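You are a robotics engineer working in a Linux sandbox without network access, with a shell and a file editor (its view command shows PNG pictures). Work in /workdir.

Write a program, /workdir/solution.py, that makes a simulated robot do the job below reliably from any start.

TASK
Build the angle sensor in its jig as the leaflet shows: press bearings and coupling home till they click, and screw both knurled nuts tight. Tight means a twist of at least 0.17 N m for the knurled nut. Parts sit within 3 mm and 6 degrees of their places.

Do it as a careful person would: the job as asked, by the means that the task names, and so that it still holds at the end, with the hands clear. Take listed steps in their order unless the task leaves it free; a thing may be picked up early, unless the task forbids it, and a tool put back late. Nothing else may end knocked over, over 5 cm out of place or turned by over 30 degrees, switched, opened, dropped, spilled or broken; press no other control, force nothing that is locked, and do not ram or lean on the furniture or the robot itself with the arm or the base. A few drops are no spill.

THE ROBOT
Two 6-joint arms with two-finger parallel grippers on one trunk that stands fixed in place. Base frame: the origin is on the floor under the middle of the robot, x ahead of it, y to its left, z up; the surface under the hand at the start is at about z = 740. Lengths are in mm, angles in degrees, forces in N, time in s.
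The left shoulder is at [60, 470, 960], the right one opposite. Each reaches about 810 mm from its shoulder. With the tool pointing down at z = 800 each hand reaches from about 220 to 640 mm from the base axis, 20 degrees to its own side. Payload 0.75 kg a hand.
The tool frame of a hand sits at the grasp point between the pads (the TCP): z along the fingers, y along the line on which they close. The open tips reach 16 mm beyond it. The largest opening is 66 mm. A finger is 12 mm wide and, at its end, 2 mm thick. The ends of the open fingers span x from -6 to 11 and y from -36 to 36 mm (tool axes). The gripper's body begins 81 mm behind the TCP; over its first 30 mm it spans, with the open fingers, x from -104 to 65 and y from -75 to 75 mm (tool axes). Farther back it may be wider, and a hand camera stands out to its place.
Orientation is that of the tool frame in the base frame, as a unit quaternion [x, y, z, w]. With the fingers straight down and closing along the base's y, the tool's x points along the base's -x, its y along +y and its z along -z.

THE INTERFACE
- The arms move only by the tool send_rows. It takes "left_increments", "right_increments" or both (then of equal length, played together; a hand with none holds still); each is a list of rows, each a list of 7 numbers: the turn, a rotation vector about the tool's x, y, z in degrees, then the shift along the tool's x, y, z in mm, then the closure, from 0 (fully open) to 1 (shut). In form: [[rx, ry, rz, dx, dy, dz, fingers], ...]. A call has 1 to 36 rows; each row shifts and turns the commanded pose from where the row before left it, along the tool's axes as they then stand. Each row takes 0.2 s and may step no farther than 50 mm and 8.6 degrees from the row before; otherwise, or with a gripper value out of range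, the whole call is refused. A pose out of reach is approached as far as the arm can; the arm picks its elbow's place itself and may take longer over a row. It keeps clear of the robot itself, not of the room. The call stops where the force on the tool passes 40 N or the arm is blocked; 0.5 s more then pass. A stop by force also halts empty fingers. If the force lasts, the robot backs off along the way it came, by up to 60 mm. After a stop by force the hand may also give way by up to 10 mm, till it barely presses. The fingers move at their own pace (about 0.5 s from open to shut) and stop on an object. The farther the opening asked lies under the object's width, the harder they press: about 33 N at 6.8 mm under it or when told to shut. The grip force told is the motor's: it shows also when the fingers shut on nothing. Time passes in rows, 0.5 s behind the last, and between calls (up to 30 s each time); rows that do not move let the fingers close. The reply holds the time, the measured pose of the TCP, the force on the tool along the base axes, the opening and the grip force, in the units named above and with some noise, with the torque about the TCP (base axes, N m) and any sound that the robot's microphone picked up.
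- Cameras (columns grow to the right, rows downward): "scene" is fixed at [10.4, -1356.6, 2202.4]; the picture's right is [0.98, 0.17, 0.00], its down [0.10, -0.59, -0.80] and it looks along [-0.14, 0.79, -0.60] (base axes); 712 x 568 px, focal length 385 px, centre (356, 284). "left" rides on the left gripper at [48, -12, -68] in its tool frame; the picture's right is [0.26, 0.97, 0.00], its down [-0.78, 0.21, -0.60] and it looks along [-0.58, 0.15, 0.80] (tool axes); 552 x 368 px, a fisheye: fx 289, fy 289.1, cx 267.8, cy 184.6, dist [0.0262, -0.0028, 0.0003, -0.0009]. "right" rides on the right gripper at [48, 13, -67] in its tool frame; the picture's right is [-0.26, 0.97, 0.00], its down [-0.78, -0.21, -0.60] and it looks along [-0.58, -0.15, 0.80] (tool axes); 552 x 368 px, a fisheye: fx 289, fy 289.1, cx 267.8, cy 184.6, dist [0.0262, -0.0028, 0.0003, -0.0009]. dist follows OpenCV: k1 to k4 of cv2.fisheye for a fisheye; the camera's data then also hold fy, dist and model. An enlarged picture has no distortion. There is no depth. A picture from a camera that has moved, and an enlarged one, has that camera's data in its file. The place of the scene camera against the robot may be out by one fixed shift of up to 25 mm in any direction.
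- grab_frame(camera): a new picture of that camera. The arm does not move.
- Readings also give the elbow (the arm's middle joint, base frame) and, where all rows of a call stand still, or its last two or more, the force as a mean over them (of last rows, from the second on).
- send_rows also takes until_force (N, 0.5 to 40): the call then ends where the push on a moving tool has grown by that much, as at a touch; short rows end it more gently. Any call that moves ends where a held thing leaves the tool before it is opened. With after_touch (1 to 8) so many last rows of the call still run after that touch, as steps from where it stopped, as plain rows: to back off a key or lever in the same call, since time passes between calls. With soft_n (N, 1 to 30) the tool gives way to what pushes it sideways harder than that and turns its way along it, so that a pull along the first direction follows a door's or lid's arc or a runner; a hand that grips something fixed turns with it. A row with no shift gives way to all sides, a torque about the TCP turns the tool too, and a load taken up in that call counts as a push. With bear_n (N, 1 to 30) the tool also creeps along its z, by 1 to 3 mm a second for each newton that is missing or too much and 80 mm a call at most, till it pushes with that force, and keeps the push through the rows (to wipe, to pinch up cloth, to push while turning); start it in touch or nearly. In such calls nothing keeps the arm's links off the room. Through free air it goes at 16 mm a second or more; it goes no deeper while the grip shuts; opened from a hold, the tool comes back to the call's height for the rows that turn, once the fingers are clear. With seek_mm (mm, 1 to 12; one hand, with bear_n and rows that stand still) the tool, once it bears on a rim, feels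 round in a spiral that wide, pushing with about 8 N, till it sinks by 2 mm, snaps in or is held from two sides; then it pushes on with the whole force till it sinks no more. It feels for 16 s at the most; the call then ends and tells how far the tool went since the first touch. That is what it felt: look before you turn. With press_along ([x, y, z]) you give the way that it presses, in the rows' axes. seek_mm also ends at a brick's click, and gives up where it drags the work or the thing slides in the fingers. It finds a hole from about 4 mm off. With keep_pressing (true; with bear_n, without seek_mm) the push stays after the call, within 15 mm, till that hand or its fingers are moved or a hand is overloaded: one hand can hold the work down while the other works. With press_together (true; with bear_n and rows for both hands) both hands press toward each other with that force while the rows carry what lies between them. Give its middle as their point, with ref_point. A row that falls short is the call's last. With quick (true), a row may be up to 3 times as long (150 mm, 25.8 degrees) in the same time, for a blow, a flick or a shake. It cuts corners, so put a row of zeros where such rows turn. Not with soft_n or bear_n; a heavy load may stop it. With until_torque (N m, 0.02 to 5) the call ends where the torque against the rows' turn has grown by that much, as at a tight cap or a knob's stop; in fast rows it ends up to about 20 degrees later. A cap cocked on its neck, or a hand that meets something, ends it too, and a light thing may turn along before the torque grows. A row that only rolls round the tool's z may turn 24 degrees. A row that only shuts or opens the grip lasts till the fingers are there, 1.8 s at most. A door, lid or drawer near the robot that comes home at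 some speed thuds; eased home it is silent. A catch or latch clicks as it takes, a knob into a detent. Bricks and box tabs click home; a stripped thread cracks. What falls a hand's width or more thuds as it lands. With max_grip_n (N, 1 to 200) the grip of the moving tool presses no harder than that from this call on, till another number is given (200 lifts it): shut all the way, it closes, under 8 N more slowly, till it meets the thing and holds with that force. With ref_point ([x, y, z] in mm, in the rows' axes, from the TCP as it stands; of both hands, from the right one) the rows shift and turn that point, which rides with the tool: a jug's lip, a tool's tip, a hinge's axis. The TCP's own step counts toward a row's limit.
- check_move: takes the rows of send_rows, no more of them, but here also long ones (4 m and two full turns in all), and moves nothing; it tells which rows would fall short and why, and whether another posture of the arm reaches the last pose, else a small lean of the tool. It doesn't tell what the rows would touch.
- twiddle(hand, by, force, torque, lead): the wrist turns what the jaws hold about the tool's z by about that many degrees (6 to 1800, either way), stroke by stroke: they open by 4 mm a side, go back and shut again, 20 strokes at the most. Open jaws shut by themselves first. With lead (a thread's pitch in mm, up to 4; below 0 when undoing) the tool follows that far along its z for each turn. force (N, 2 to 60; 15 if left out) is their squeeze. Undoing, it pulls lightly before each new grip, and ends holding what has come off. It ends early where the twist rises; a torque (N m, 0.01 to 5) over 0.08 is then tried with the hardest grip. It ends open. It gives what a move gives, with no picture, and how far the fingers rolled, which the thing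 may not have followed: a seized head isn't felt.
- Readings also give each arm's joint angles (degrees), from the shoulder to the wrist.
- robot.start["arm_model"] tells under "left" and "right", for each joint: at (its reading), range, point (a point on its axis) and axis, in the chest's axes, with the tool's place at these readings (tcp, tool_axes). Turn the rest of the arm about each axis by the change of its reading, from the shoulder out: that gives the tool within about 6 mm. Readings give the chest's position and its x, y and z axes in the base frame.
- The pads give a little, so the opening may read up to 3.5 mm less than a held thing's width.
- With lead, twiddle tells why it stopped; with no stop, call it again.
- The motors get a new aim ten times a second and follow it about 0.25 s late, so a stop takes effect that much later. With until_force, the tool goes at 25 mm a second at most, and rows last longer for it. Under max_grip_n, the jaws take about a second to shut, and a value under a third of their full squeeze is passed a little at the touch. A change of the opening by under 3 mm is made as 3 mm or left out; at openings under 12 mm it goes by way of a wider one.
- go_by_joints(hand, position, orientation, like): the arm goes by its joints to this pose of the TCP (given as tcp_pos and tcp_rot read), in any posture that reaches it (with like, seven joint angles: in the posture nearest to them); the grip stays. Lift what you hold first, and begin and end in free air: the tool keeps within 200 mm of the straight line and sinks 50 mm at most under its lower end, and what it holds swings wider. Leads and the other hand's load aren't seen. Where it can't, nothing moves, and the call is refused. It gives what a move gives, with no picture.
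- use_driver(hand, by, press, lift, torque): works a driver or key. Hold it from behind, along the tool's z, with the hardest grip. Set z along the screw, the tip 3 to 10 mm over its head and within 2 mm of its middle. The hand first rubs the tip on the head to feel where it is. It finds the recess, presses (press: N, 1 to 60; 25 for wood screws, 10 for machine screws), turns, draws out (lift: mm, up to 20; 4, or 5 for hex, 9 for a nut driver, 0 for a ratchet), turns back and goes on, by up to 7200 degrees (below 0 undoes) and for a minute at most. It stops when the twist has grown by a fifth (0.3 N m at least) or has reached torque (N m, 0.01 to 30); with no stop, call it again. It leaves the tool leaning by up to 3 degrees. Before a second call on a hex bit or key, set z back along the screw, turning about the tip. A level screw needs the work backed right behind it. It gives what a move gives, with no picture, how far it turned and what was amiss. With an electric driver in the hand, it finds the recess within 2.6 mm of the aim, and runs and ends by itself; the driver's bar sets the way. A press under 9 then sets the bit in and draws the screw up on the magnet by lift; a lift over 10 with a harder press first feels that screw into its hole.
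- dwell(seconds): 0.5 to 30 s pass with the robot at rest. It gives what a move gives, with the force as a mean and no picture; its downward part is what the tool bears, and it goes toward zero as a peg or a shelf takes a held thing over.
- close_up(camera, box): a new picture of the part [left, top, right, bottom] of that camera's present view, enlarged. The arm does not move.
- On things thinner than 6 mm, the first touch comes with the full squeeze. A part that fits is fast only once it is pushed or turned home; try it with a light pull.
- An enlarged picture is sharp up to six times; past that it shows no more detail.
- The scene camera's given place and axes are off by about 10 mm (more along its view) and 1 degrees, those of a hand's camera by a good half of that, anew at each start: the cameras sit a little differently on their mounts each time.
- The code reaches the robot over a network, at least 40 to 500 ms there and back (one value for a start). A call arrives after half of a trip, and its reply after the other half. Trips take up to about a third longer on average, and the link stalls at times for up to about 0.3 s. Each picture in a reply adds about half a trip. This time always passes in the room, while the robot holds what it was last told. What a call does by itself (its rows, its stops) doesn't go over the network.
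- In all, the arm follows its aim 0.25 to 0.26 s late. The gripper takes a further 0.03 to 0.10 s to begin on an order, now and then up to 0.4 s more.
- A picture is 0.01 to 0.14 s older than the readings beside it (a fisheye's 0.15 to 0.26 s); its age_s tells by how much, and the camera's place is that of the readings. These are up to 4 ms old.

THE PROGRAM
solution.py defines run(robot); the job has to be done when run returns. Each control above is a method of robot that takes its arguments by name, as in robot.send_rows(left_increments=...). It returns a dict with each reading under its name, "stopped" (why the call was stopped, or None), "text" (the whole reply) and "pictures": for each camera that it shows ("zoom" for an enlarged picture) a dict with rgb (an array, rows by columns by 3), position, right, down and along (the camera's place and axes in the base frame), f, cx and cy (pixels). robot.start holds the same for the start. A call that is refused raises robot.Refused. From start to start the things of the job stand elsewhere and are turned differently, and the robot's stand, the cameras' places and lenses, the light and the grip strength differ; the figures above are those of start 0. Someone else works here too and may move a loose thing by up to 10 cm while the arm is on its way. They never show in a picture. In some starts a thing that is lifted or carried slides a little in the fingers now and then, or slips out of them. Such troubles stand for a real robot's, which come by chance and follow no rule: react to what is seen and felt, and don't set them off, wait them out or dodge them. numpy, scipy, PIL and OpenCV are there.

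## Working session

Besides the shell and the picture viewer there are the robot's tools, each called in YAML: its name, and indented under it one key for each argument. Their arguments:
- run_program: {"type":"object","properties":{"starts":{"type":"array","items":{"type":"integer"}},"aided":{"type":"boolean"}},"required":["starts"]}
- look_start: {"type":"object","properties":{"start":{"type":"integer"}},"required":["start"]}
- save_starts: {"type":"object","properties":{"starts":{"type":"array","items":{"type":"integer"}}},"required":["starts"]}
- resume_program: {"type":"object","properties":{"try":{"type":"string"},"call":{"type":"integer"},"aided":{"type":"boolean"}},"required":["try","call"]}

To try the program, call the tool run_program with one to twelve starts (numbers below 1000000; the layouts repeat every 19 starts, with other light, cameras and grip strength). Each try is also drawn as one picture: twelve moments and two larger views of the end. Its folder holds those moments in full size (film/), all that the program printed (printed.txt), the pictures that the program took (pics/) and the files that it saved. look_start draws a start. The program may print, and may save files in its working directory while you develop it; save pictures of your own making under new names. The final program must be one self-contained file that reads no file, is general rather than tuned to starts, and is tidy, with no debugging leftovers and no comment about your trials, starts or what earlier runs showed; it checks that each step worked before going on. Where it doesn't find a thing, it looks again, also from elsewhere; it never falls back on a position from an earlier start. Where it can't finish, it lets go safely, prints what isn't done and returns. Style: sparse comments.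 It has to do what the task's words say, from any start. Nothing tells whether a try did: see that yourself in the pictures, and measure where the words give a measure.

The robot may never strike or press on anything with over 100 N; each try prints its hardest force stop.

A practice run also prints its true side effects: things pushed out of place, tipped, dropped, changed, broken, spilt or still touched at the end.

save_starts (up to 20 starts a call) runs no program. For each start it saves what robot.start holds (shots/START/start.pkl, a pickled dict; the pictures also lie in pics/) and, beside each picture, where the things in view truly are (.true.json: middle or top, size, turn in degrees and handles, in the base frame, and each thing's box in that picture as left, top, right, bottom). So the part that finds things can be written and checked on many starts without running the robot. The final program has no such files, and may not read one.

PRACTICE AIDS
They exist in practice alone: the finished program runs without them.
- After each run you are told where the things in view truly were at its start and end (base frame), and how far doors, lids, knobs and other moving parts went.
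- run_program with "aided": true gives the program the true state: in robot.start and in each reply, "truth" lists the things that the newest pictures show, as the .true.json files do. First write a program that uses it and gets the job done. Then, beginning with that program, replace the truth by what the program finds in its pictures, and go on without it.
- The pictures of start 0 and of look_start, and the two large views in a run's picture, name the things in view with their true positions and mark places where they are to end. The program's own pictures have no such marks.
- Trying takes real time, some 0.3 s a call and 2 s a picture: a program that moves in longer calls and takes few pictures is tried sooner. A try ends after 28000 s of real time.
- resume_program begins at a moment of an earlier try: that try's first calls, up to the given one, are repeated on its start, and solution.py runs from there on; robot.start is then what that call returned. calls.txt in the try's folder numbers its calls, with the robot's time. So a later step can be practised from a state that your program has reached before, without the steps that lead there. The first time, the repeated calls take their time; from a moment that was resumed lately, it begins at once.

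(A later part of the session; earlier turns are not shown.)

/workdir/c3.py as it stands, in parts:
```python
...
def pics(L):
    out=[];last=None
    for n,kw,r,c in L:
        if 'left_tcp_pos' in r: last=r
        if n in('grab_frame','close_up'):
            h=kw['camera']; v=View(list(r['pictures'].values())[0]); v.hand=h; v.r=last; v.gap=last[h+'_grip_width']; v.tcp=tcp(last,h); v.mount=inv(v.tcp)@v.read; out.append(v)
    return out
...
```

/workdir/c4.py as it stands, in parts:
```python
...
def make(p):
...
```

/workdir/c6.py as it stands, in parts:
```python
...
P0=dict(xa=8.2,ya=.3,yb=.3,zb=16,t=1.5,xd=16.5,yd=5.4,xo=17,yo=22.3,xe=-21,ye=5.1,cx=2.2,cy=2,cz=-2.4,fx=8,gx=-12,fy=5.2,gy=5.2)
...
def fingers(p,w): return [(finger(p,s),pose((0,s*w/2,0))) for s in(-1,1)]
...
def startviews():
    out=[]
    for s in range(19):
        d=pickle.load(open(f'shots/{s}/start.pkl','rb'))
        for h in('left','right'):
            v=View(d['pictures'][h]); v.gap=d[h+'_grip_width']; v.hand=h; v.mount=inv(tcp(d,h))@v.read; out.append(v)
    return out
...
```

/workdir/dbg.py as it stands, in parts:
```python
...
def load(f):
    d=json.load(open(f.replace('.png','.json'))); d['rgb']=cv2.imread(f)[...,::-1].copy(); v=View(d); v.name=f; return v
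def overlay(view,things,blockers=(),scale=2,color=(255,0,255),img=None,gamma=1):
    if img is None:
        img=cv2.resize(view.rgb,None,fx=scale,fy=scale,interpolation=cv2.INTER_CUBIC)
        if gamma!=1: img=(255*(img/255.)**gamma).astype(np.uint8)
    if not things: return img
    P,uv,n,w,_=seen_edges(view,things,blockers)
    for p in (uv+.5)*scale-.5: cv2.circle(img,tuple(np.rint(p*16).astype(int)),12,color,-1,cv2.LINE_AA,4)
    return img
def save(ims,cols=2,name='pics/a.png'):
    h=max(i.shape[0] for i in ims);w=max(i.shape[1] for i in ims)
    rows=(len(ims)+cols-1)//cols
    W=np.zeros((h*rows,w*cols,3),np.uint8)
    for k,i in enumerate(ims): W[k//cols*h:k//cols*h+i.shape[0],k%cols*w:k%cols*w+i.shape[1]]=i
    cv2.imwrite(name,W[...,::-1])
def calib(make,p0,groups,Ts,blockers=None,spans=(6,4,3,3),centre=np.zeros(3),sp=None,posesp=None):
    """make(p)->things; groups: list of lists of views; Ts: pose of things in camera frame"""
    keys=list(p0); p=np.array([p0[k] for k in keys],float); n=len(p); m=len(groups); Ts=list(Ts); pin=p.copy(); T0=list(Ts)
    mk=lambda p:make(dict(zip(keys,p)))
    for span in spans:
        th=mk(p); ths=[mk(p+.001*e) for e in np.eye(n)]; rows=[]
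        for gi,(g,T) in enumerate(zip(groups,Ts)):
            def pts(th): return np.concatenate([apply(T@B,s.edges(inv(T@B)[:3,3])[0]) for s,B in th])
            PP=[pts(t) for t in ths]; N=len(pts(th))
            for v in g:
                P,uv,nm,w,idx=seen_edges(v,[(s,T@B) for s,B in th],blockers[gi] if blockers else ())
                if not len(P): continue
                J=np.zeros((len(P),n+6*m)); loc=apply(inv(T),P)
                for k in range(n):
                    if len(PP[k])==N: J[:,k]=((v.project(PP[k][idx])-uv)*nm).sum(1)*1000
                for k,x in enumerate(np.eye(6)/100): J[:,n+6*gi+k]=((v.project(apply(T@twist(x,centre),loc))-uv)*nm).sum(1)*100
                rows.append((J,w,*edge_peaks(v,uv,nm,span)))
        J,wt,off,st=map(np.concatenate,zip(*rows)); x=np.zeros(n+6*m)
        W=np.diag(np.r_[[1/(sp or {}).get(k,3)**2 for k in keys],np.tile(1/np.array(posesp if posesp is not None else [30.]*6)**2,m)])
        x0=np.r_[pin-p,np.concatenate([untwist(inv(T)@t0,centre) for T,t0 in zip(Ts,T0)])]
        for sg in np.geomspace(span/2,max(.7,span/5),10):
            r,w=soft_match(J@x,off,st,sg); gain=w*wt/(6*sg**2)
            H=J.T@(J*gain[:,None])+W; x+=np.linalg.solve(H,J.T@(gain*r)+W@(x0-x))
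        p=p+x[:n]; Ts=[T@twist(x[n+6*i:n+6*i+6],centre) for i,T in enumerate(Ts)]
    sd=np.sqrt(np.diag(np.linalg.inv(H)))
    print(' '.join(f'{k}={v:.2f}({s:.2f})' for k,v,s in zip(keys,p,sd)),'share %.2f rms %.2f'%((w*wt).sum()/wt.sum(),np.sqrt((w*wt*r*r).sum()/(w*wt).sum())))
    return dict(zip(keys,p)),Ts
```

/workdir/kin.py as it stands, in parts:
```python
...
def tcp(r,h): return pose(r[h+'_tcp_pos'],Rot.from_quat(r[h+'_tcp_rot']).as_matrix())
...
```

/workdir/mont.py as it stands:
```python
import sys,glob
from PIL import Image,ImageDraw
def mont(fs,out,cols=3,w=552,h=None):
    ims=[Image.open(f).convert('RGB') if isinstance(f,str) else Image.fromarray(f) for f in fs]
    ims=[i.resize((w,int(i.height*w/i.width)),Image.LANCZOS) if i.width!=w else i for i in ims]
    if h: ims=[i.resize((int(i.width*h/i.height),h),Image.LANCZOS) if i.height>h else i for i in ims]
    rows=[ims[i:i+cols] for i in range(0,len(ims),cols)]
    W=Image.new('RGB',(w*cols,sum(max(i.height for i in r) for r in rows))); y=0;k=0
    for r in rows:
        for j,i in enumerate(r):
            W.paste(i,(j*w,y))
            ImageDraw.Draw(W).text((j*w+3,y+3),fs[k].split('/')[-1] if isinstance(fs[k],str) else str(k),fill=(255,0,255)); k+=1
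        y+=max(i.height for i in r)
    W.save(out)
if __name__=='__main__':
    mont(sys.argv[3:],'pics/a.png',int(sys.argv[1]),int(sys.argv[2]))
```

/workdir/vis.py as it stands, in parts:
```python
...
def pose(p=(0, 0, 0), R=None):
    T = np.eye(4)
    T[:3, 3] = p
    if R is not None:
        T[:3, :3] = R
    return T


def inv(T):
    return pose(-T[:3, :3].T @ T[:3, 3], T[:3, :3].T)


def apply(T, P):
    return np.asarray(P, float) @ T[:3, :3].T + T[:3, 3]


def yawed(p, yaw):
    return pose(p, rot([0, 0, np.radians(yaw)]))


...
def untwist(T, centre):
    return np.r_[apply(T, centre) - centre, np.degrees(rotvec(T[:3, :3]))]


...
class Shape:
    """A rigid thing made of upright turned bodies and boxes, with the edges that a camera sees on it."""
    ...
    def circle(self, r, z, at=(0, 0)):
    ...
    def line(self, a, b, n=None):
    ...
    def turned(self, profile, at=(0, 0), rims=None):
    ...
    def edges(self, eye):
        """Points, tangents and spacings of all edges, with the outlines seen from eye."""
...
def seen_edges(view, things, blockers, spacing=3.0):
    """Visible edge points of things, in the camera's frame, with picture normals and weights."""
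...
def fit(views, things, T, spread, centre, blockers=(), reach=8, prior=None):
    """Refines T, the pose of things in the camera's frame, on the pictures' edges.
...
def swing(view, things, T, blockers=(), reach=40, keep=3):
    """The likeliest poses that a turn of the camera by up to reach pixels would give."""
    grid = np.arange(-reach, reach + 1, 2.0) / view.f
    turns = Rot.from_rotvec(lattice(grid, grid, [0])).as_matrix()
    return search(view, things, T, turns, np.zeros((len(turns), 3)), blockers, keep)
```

View /workdir/pics/a.png

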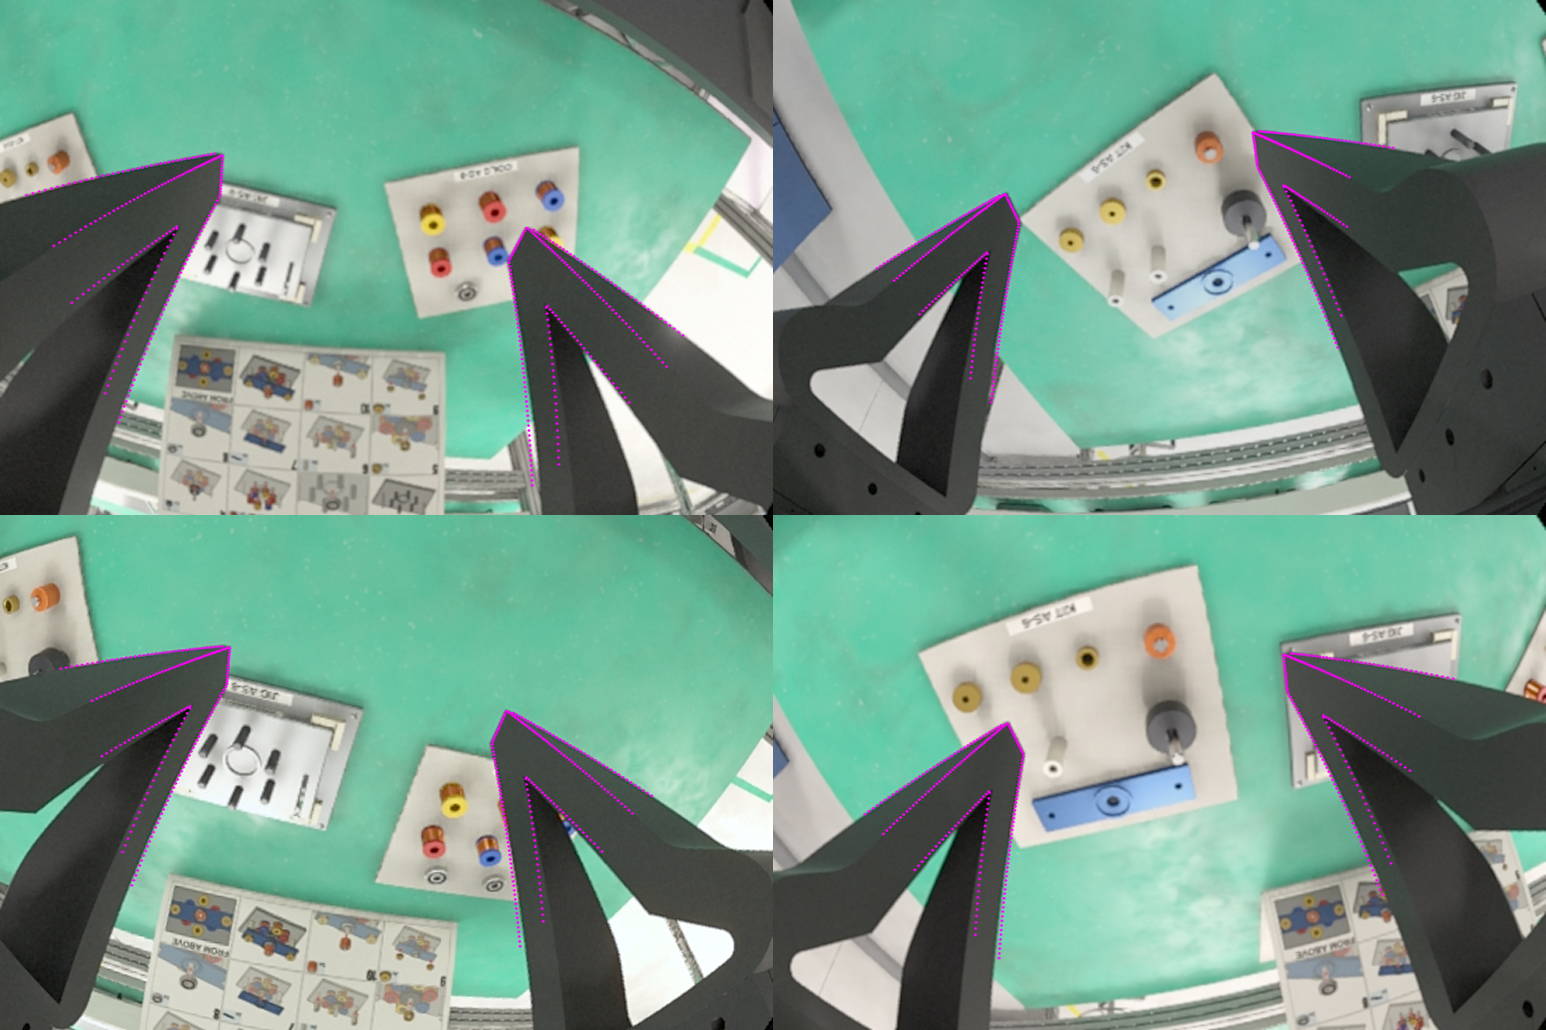

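```bash
cd /workdir; python3 - <<'EOF'
s=open('dbg.py').read()
s=s.replace('''    mk=lambda p:make(dict(zip(keys,p)))
    for span in spans:
        th=mk(p); ths=[mk(p+.001*e) for e in np.eye(n)]; rows=[]
        for gi,(g,T) in enumerate(zip(groups,Ts)):
            def pts(th): return np.concatenate([apply(T@B,s.edges(inv(T@B)[:3,3])[0]) for s,B in th])
            PP=[pts(t) for t in ths]; N=len(pts(th))
            for v in g:
                P,uv,nm,w,idx=seen_edges(v,[(s,T@B) for s,B in th],blockers[gi] if blockers else ())''','''    mk=lambda p:make(dict(zip(keys,p)))
    if T00 is not None: T0=T00
    for span in spans:
        th0=mk(p); ths0=[mk(p+.001*e) for e in np.eye(n)]; rows=[]
        for gi,(g,T) in enumerate(zip(groups,Ts)):
            def pts(th): return np.concatenate([apply(T@B,s.edges(inv(T@B)[:3,3])[0]) for s,B in th])
            for v in g:
                th=per(th0,v) if per else th0; ths=[per(t,v) for t in ths0] if per else ths0
                PP=[pts(t) for t in ths]; N=len(pts(th))
                P,uv,nm,w,idx=seen_edges(v,[(s,T@B) for s,B in th],getattr(v,'block',()))''').replace("posesp=None):","posesp=None,per=None,T00=None):")
open('dbg.py','w').write(s)
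EOF
cat > c7.py <<'EOF'
from c6 import *
S=startviews(); Ts=pickle.load(open('c6.pkl','rb'))
V=pics(pickle.load(open('runs/005_start0/log.pkl','rb')))
G=[V[:8],V[8:16]]+[[v] for v in S[2:]]
p=dict(P0); p['gx']=-13.5; p['dw']=0
def per(th,v): return [(s,pose((0,B[1,3]*v.gap/2,0))) for s,B in th]
del p['dw']
T00=[inv(g[0].mount) for g in G]
p,Ts=calib(lambda p:fingers(p,2),p,G,Ts,centre=np.array([48,0,-68.]),spans=(8,6,4,3,3),posesp=[5,5,5,.4,.4,.4],per=per,T00=T00)
E=np.array([untwist(inv(T)@inv(g[0].mount),g[0].mount[:3,3]) for g,T in zip(G,Ts)]); print(E[:2],E.mean(0),E.std(0))
pickle.dump((p,Ts),open('c7.pkl','wb'))
for k in range(16):
    v=V[k]; T,sh,sd=fit([v],fingers(p,v.gap),Ts[k//8],[8,8,8,.1,.1,.1],v.mount[:3,3],reach=5); print(v.gap,round(v.f),round(sh,2),untwist(inv(Ts[k//8])@T,np.array([3,0,16.])),sd)
save([overlay(V[i],[(s,Ts[i//8]@B) for s,B in fingers(p,V[i].gap)],scale=1.4,gamma=.5) for i in (3,7,11,15)])
EOF
time python3 c7.py
```

```text
xa=8.49(0.09) ya=0.11(0.05) yb=-0.01(0.04) zb=15.76(0.21) t=1.51(0.11) xd=17.32(0.10) yd=4.89(0.06) xo=17.58(0.11) yo=22.10(0.21) xe=-17.63(0.17) ye=4.45(0.05) cx=2.20(0.09) cy=1.87(0.04) cz=-1.70(0.18) fx=7.80(0.11) gx=-7.78(0.16) fy=4.68(0.06) gy=4.59(0.06) share 0.73 rms 0.25
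[[ -3.24   1.77  11.04   0.21  -0.26  -0.1 ]
 [ -3.     2.99 -11.85   0.32  -0.08  -0.16]] [-0.85 -0.45  1.26 -0.03  0.    0.08] [5.53 2.98 5.59 0.3  0.26 0.29]
65.9 289 0.7 [ 0.03 -0.03  0.1   0.01  0.02  0.  ] [0.1  0.16 0.19 0.08 0.09 0.07]
65.9 352 0.68 [-0.    0.03  0.1  -0.01  0.02  0.03] [0.1  0.15 0.15 0.08 0.08 0.07]
45.9 289 0.71 [ 0.03 -0.04 -0.    0.02  0.   -0.01] [0.11 0.14 0.22 0.08 0.09 0.08]
45.9 352 0.7 [-0.02  0.04  0.07 -0.02 -0.02  0.01] [0.1  0.12 0.17 0.07 0.08 0.07]
25.9 289 0.72 [ 0.04 -0.05 -0.09  0.02  0.   -0.01] [0.15 0.12 0.32 0.08 0.09 0.08]
25.9 352 0.73 [-0.04  0.04  0.01 -0.02 -0.02 -0.02] [0.12 0.1  0.25 0.07 0.08 0.08]
5.9 289 0.73 [-0.04 -0.05  0.05  0.03  0.   -0.03] [0.5  0.16 1.11 0.08 0.09 0.08]
5.9 352 0.74 [-0.17  0.05  0.22  0.01 -0.   -0.06] [0.39 0.13 0.87 0.07 0.09 0.08]
65.9 289 0.76 [ 0.05 -0.04  0.08  0.01  0.01 -0.01] [0.11 0.16 0.26 0.09 0.09 0.08]
65.9 352 0.77 [-0.03  0.02  0.11 -0.01  0.01 -0.01] [0.09 0.14 0.18 0.08 0.08 0.06]
45.9 289 0.79 [ 0.08 -0.03 -0.05  0.    0.01 -0.  ] [0.13 0.14 0.32 0.09 0.09 0.08]
45.9 352 0.79 [-0.04  0.01  0.08  0.   -0.01  0.  ] [0.11 0.13 0.24 0.08 0.09 0.07]
25.9 289 0.73 [ 0.11 -0.02 -0.19  0.01  0.    0.  ] [0.18 0.14 0.49 0.09 0.09 0.09]
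25.9 352 0.77 [-0.05  0.01  0.03  0.01 -0.01  0.01] [0.14 0.12 0.37 0.08 0.09 0.08]
5.9 289 0.74 [ 0.03 -0.06 -0.05 -0.01  0.    0.03] [0.62 0.29 1.59 0.09 0.1  0.09]
5.9 352 0.76 [-0.17 -0.03  0.24 -0.02 -0.    0.04] [0.48 0.23 1.25 0.09 0.09 0.09]
real	0m4.303s
user	0m6.172s
sys	0m0.603s
```

View /workdir/pics/a.png

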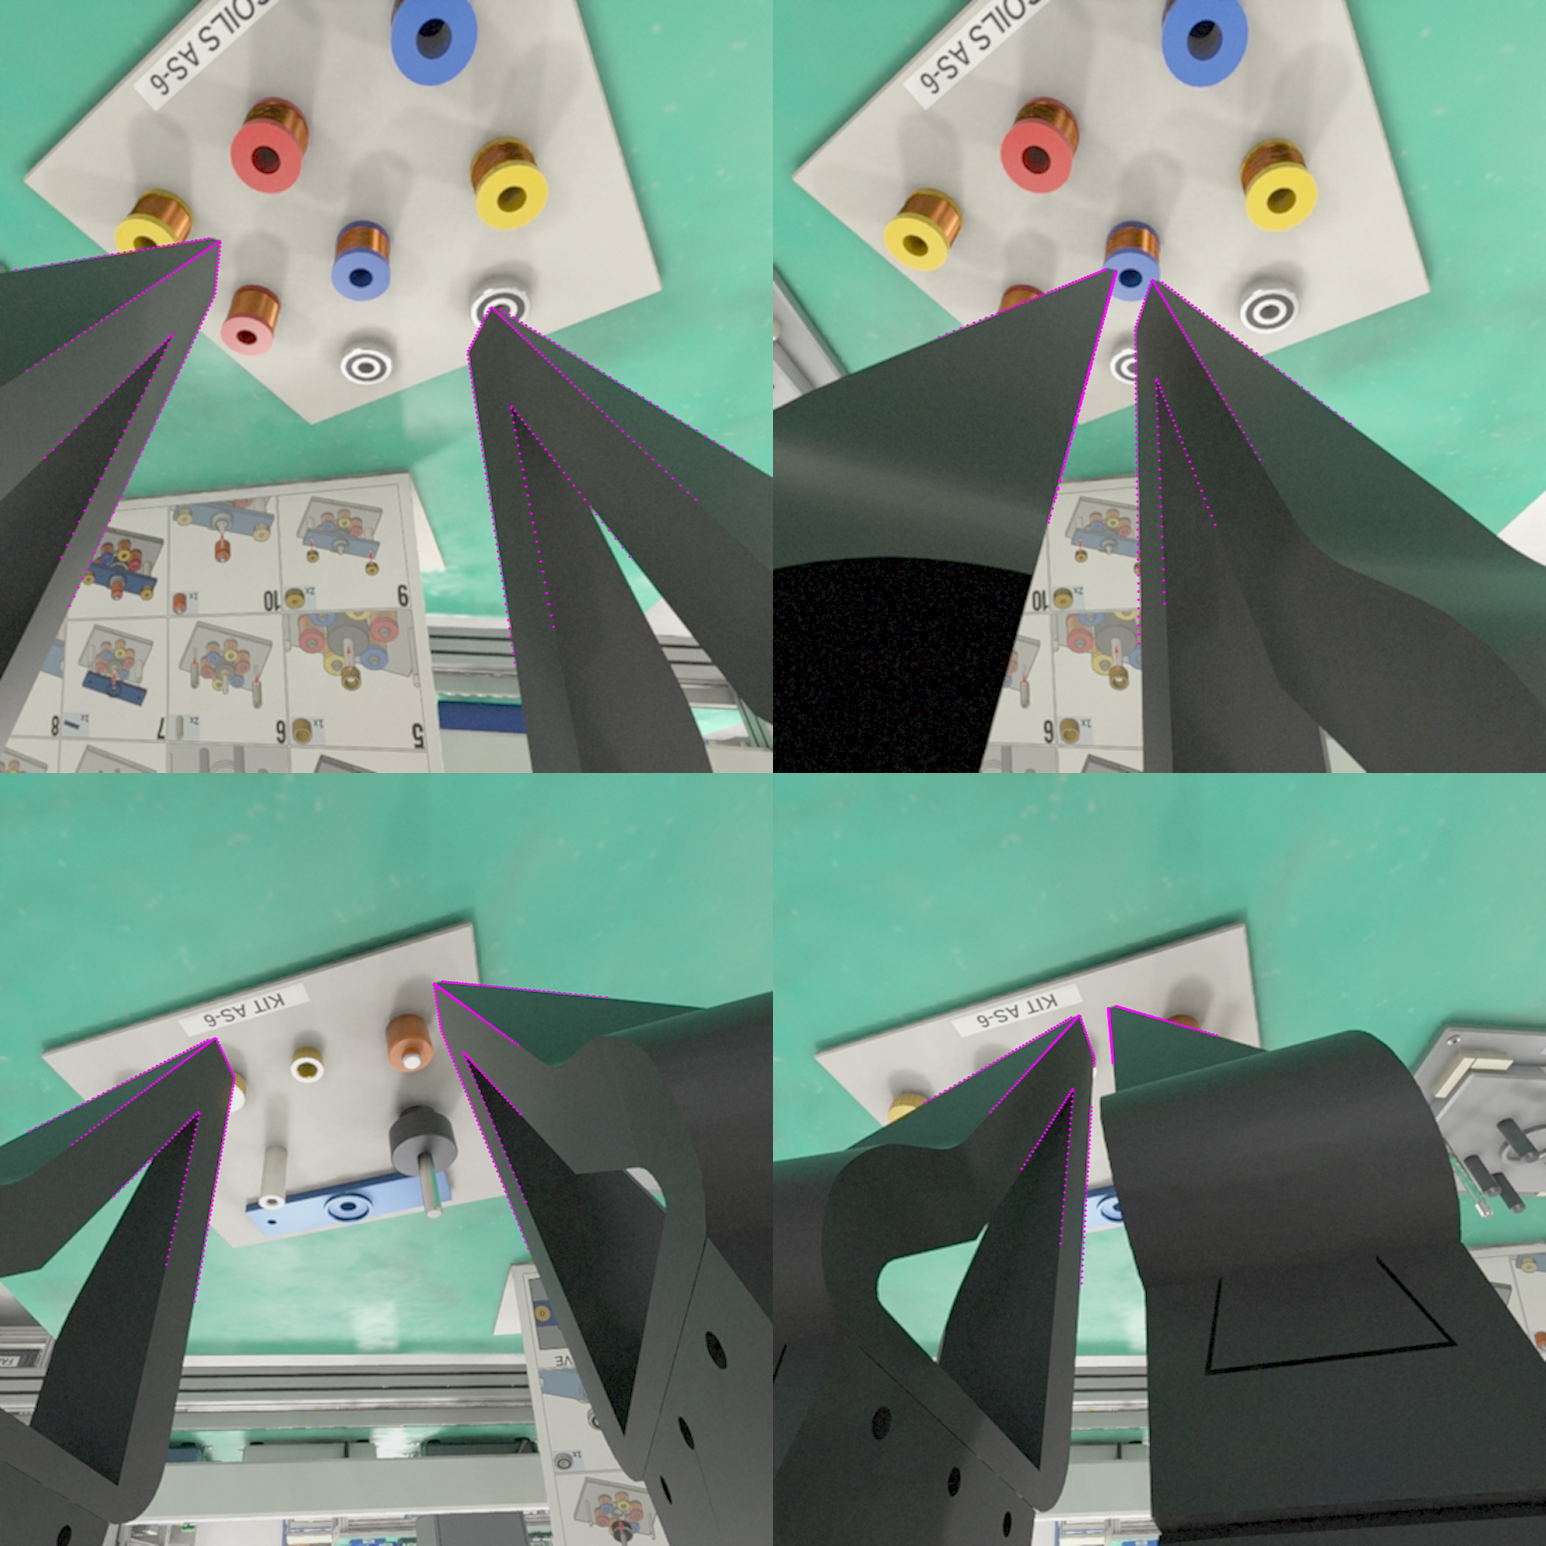

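```bash
cd /workdir; python3 mont.py 3 552 $(for f in 043 047 051 067 070 074 077 081 084; do echo runs/005_start0/pics/${f}_zoom.png; done)
```

```text
(no output)
```

View /workdir/pics/a.png

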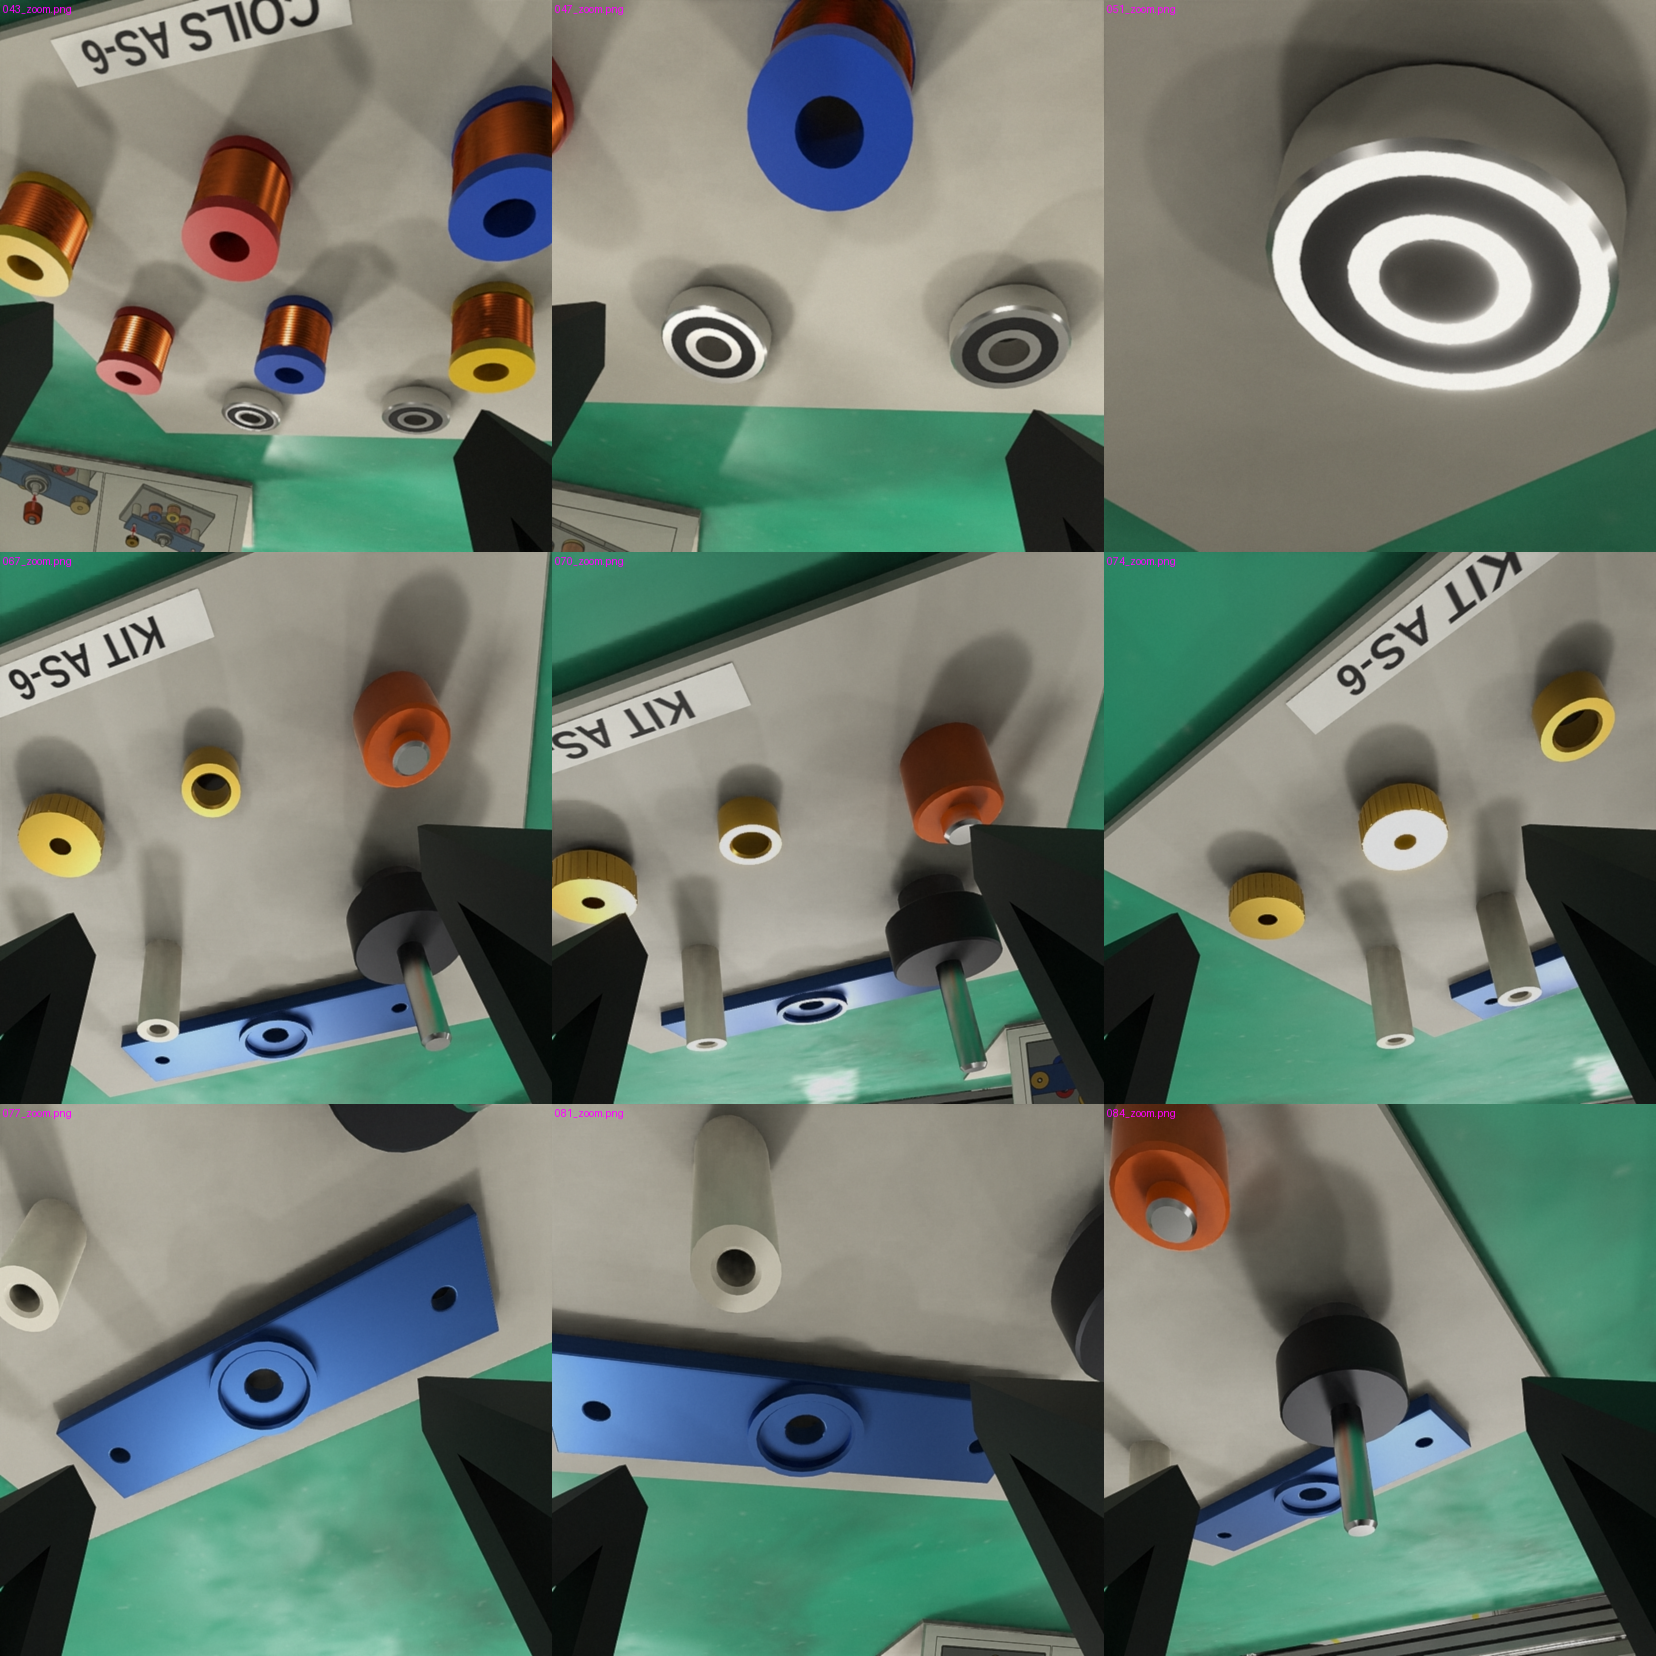

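```bash
cd /workdir; cat > c8.py <<'EOF'
from c6 import *
fp,fT=pickle.load(open('c7.pkl','rb'))
V=pics(pickle.load(open('runs/005_start0/log.pkl','rb')))
for v in V: v.block=[(s,fT[v.hand=='right']@B) for s,B in fingers(fp,v.gap)]
Z=746
def tray(p,a,b):
    s=Shape().box((-a,-b,740),(a,b,Z-1),edges=True)
    C=[((a-p['ch'])*i,(b-p['ch'])*j,Z) for i,j in((1,1),(1,-1),(-1,-1),(-1,1))]
    for a,b in zip(C,C[1:]+C[:1]): s.line(a,b,60)
    return s
def coils(p):
    coil=Shape().turned([(p['cr'],0),(p['cr'],p['cf']),(p['cw'],p['cf']),(p['cw'],p['ch2']-p['cf']),(p['cr'],p['ch2']-p['cf']),(p['cr'],p['ch2'])],rims=(0,1,4,5)).circle(p['cb'],p['ch2'])
    b=Shape().turned([(15,p['b0']),(15,p['bh']-1),(p['b1'],p['bh'])]).circle(p['b2'],p['bh']).circle(p['b3'],p['bh']).circle(p['b4'],p['bh'])
    return [(tray(p,p['ta'],p['tb']),np.eye(4))]+[(coil,pose((x,y,Z))) for x in(p['x0'],p['x1']) for y in(-68,0,68)]+[(b,pose((p['x2'],y,Z))) for y in(-40,40)]
pc=dict(ch=1,ta=105,tb=110,cr=13,cf=3,cw=12.3,ch2=26,cb=5.3,b0=1,bh=9,b1=14,b2=12,b3=8,b4=5,x0=-58,x1=4,x2=68)
def kit(p):
    nut=Shape().turned([(p['nr'],0),(p['nr'],p['nh'])]).circle(p['nb'],p['nh'])
    col=Shape().turned([(p['cr'],0),(p['cr'],p['chh'])]).circle(p['cb'],p['chh'])
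    pil=Shape().turned([(p['pr'],0),(p['pr'],p['ph'])]).circle(p['pb'],p['ph']).circle(p['pb2'],p['ph']-1.2)
    cou=Shape().turned([(p['kr'],p['k0']),(p['kr'],p['kh']-1),(p['kr']-1,p['kh']),(p['ks'],p['kh']),(p['ks'],p['kt']-1),(p['ks']-1,p['kt'])])
    ro=Shape().turned([(p['rr'],p['r0']),(p['rr'],p['r1']-1),(p['rr']-1,p['r1']),(p['rs'],p['r1']),(p['rs'],p['r2']-p['rc']),(p['rt'],p['r2'])])
    nest=Shape().turned([(p['er'],0),(p['er'],10)],rims=(0,))
    br=Shape().box((-p['ba'],-p['bb'],0),(p['ba'],p['bb'],p['bh'])).turned([(p['bo'],p['bh']),(p['bo'],p['bz'])]).circle(p['bi'],p['bz']).circle(p['bc'],p['bh'])
    for y in(-64,64): br.circle(p['bs'],p['bh'],(0,y))
    return [(tray(p,p['ta'],p['tb']),np.eye(4)),(nut,pose((p['x0'],p['y1'],Z))),(nut,pose((p['x0'],p['y2'],Z))),(col,pose((p['x0'],p['y3'],Z))),(cou,pose((p['x0'],p['y4'],Z))),
       (pil,pose((p['x1'],p['y5'],Z))),(pil,pose((p['x1'],p['y6'],Z))),(ro,pose((p['x1'],p['y7'],749))),(nest,pose((p['x1'],p['y7'],Z))),(br,pose((75,0,Z)))]
pk=dict(ch=1,ta=115,tb=120,nr=12.3,nh=11,nb=3,cr=9,chh=10,cb=6,pr=8,ph=42,pb=4.5,pb2=3.4,kr=12,k0=1,kh=21,ks=5,kt=26,rr=20.5,r0=11,r1=29,rs=4.8,r2=70,rc=1.5,rt=3.8,er=12,ba=20,bb=78,bh=8,bo=19,bz=12,bi=16,bc=6.5,bs=3.5,x0=-65,x1=5,y1=-88,y2=-32,y3=20,y4=78,y5=-85,y6=-30,y7=70)
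c=np.array([0,0,755.]); ims=[]
for make,p,G,W in ((coils,pc,[V[16:18],V[18:20],V[20:22],V[22:24],V[24:26],V[26:29]],yawed((452,289,0),30)),(kit,pk,[V[i:i+2] for i in range(29,47,2)],yawed((565,-297,0),22))):
    Ts=[]
    for g in G:
        v=g[0]; hand=v.hand=='right'; T0=fT[hand]@inv(v.tcp)@W
        R=[fit(g[:1],make(p),T,[8,8,8,3,3,3],c,v.block,reach=12) for T in swing(v,make(p),T0,v.block)]
        T,sh,sd=max(R,key=lambda r:r[1]); T,sh,sd=fit(g,make(p),T,[8,8,8,3,3,3],c,v.block,reach=8); Ts.append(T)
        print(round(sh,2),untwist(W@inv(T)@fT[hand]@inv(v.tcp),v.tcp[:3,3]))
    p,Ts=calib(make,p,G,Ts,centre=c,spans=(10,6,4,3))
    p,Ts=calib(make,p,[g[1:] for g in G],Ts,centre=c,spans=(4,3,3))
    for i in ((3,) if make is coils else (4,5,8)): ims.append(overlay(G[i][1],[(s,Ts[i]@B) for s,B in make(p)],G[i][1].block,scale=1.6,gamma=.7))
save(ims)
EOF
time python3 c8.py
```

```text
0.74 [ 0.51  1.16 -0.19  0.44 -0.02  1.13]
0.69 [ 0.31  0.94  0.21  0.07 -0.3   1.01]
0.7 [-0.13  0.26 -0.65  0.22  0.36  0.98]
0.66 [ 0.47  0.55  0.27 -0.55 -0.13  0.79]
0.69 [ 0.35  0.11 -0.04 -0.17 -0.09  0.98]
0.64 [-0.72 -1.24 -0.42 -0.29  0.45  0.95]
ch=0.96(0.05) ta=104.93(0.06) tb=109.97(0.06) cr=12.94(0.01) cf=-0.00(0.04) cw=12.56(0.02) ch2=25.83(0.07) cb=5.30(3.00) b0=0.60(0.08) bh=8.89(0.07) b1=14.31(0.02) b2=11.86(0.02) b3=7.86(0.02) b4=5.01(0.03) x0=-57.90(0.07) x1=4.07(0.06) x2=68.08(0.07) share 0.75 rms 0.37
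ch=1.05(0.05) ta=105.03(0.07) tb=110.04(0.08) cr=12.94(0.01) cf=0.02(0.04) cw=12.63(0.02) ch2=25.94(0.07) cb=5.33(0.02) b0=0.61(0.10) bh=8.90(0.07) b1=14.30(0.03) b2=11.87(0.02) b3=7.85(0.02) b4=5.04(0.03) x0=-57.94(0.08) x1=4.04(0.07) x2=68.11(0.07) share 0.75 rms 0.36
0.67 [-0.65  1.34 -1.11 -0.63 -1.66 -1.27]
0.64 [ 0.36  2.08  0.26 -0.31 -1.51 -0.87]
0.64 [-1.19  0.36 -0.32 -0.74 -1.1  -1.4 ]
0.6 [-0.87  2.43  0.82 -0.12 -1.29 -0.82]
0.57 [-3.46  5.42  2.24  0.99 -0.56  0.1 ]
0.57 [-2.63  5.4   1.47  0.76 -0.88 -0.08]
0.64 [-0.13  1.64  0.83 -0.29 -1.45 -0.93]
0.63 [-1.1   0.1   0.11 -0.78 -0.91 -1.37]
0.59 [-2.63  5.66  1.05  0.84 -0.48  0.25]
ch=0.51(0.04) ta=115.17(0.11) tb=120.17(0.10) nr=12.61(0.03) nh=13.86(0.08) nb=3.18(0.05) cr=9.01(0.03) chh=9.91(0.09) cb=6.02(0.05) pr=7.97(0.02) ph=41.95(0.08) pb=3.33(0.05) pb2=3.40(3.00) kr=11.99(0.03) k0=-0.18(0.16) kh=19.98(0.09) ks=5.03(0.03) kt=25.99(0.11) rr=20.61(0.03) r0=9.82(0.13) r1=29.01(0.09) rs=4.85(0.03) r2=70.17(0.13) rc=1.49(0.18) rt=3.81(0.09) er=13.12(0.09) ba=19.78(0.04) bb=78.10(0.09) bh=7.94(0.07) bo=17.41(0.06) bz=10.34(0.08) bi=17.67(0.07) bc=6.50(3.00) bs=3.71(0.06) x0=-65.53(0.09) x1=4.76(0.08) y1=-88.32(0.11) y2=-32.08(0.08) y3=20.15(0.08) y4=78.38(0.09) y5=-85.33(0.10) y6=-30.03(0.07) y7=70.38(0.08) share 0.68 rms 0.47
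ch=1.04(0.04) ta=115.42(0.12) tb=120.39(0.11) nr=12.59(0.03) nh=14.04(0.10) nb=3.22(0.06) cr=8.98(0.03) chh=10.07(0.10) cb=6.07(0.06) pr=7.96(0.03) ph=42.07(0.10) pb=3.43(0.06) pb2=3.40(3.00) kr=11.97(0.03) k0=-0.01(0.17) kh=20.18(0.10) ks=5.03(0.03) kt=26.21(0.12) rr=20.58(0.04) r0=10.01(0.15) r1=29.15(0.10) rs=4.85(0.04) r2=70.22(0.15) rc=1.47(0.19) rt=3.81(0.10) er=12.98(0.11) ba=19.68(0.04) bb=77.93(0.10) bh=8.07(0.08) bo=17.64(0.07) bz=10.52(0.09) bi=17.75(0.08) bc=6.50(3.00) bs=3.79(0.06) x0=-65.28(0.10) x1=4.88(0.09) y1=-88.28(0.13) y2=-32.09(0.10) y3=20.08(0.09) y4=78.27(0.10) y5=-85.23(0.12) y6=-30.02(0.08) y7=70.22(0.08) share 0.68 rms 0.44
real	0m16.803s
user	0m17.110s
sys	0m0.682s
```

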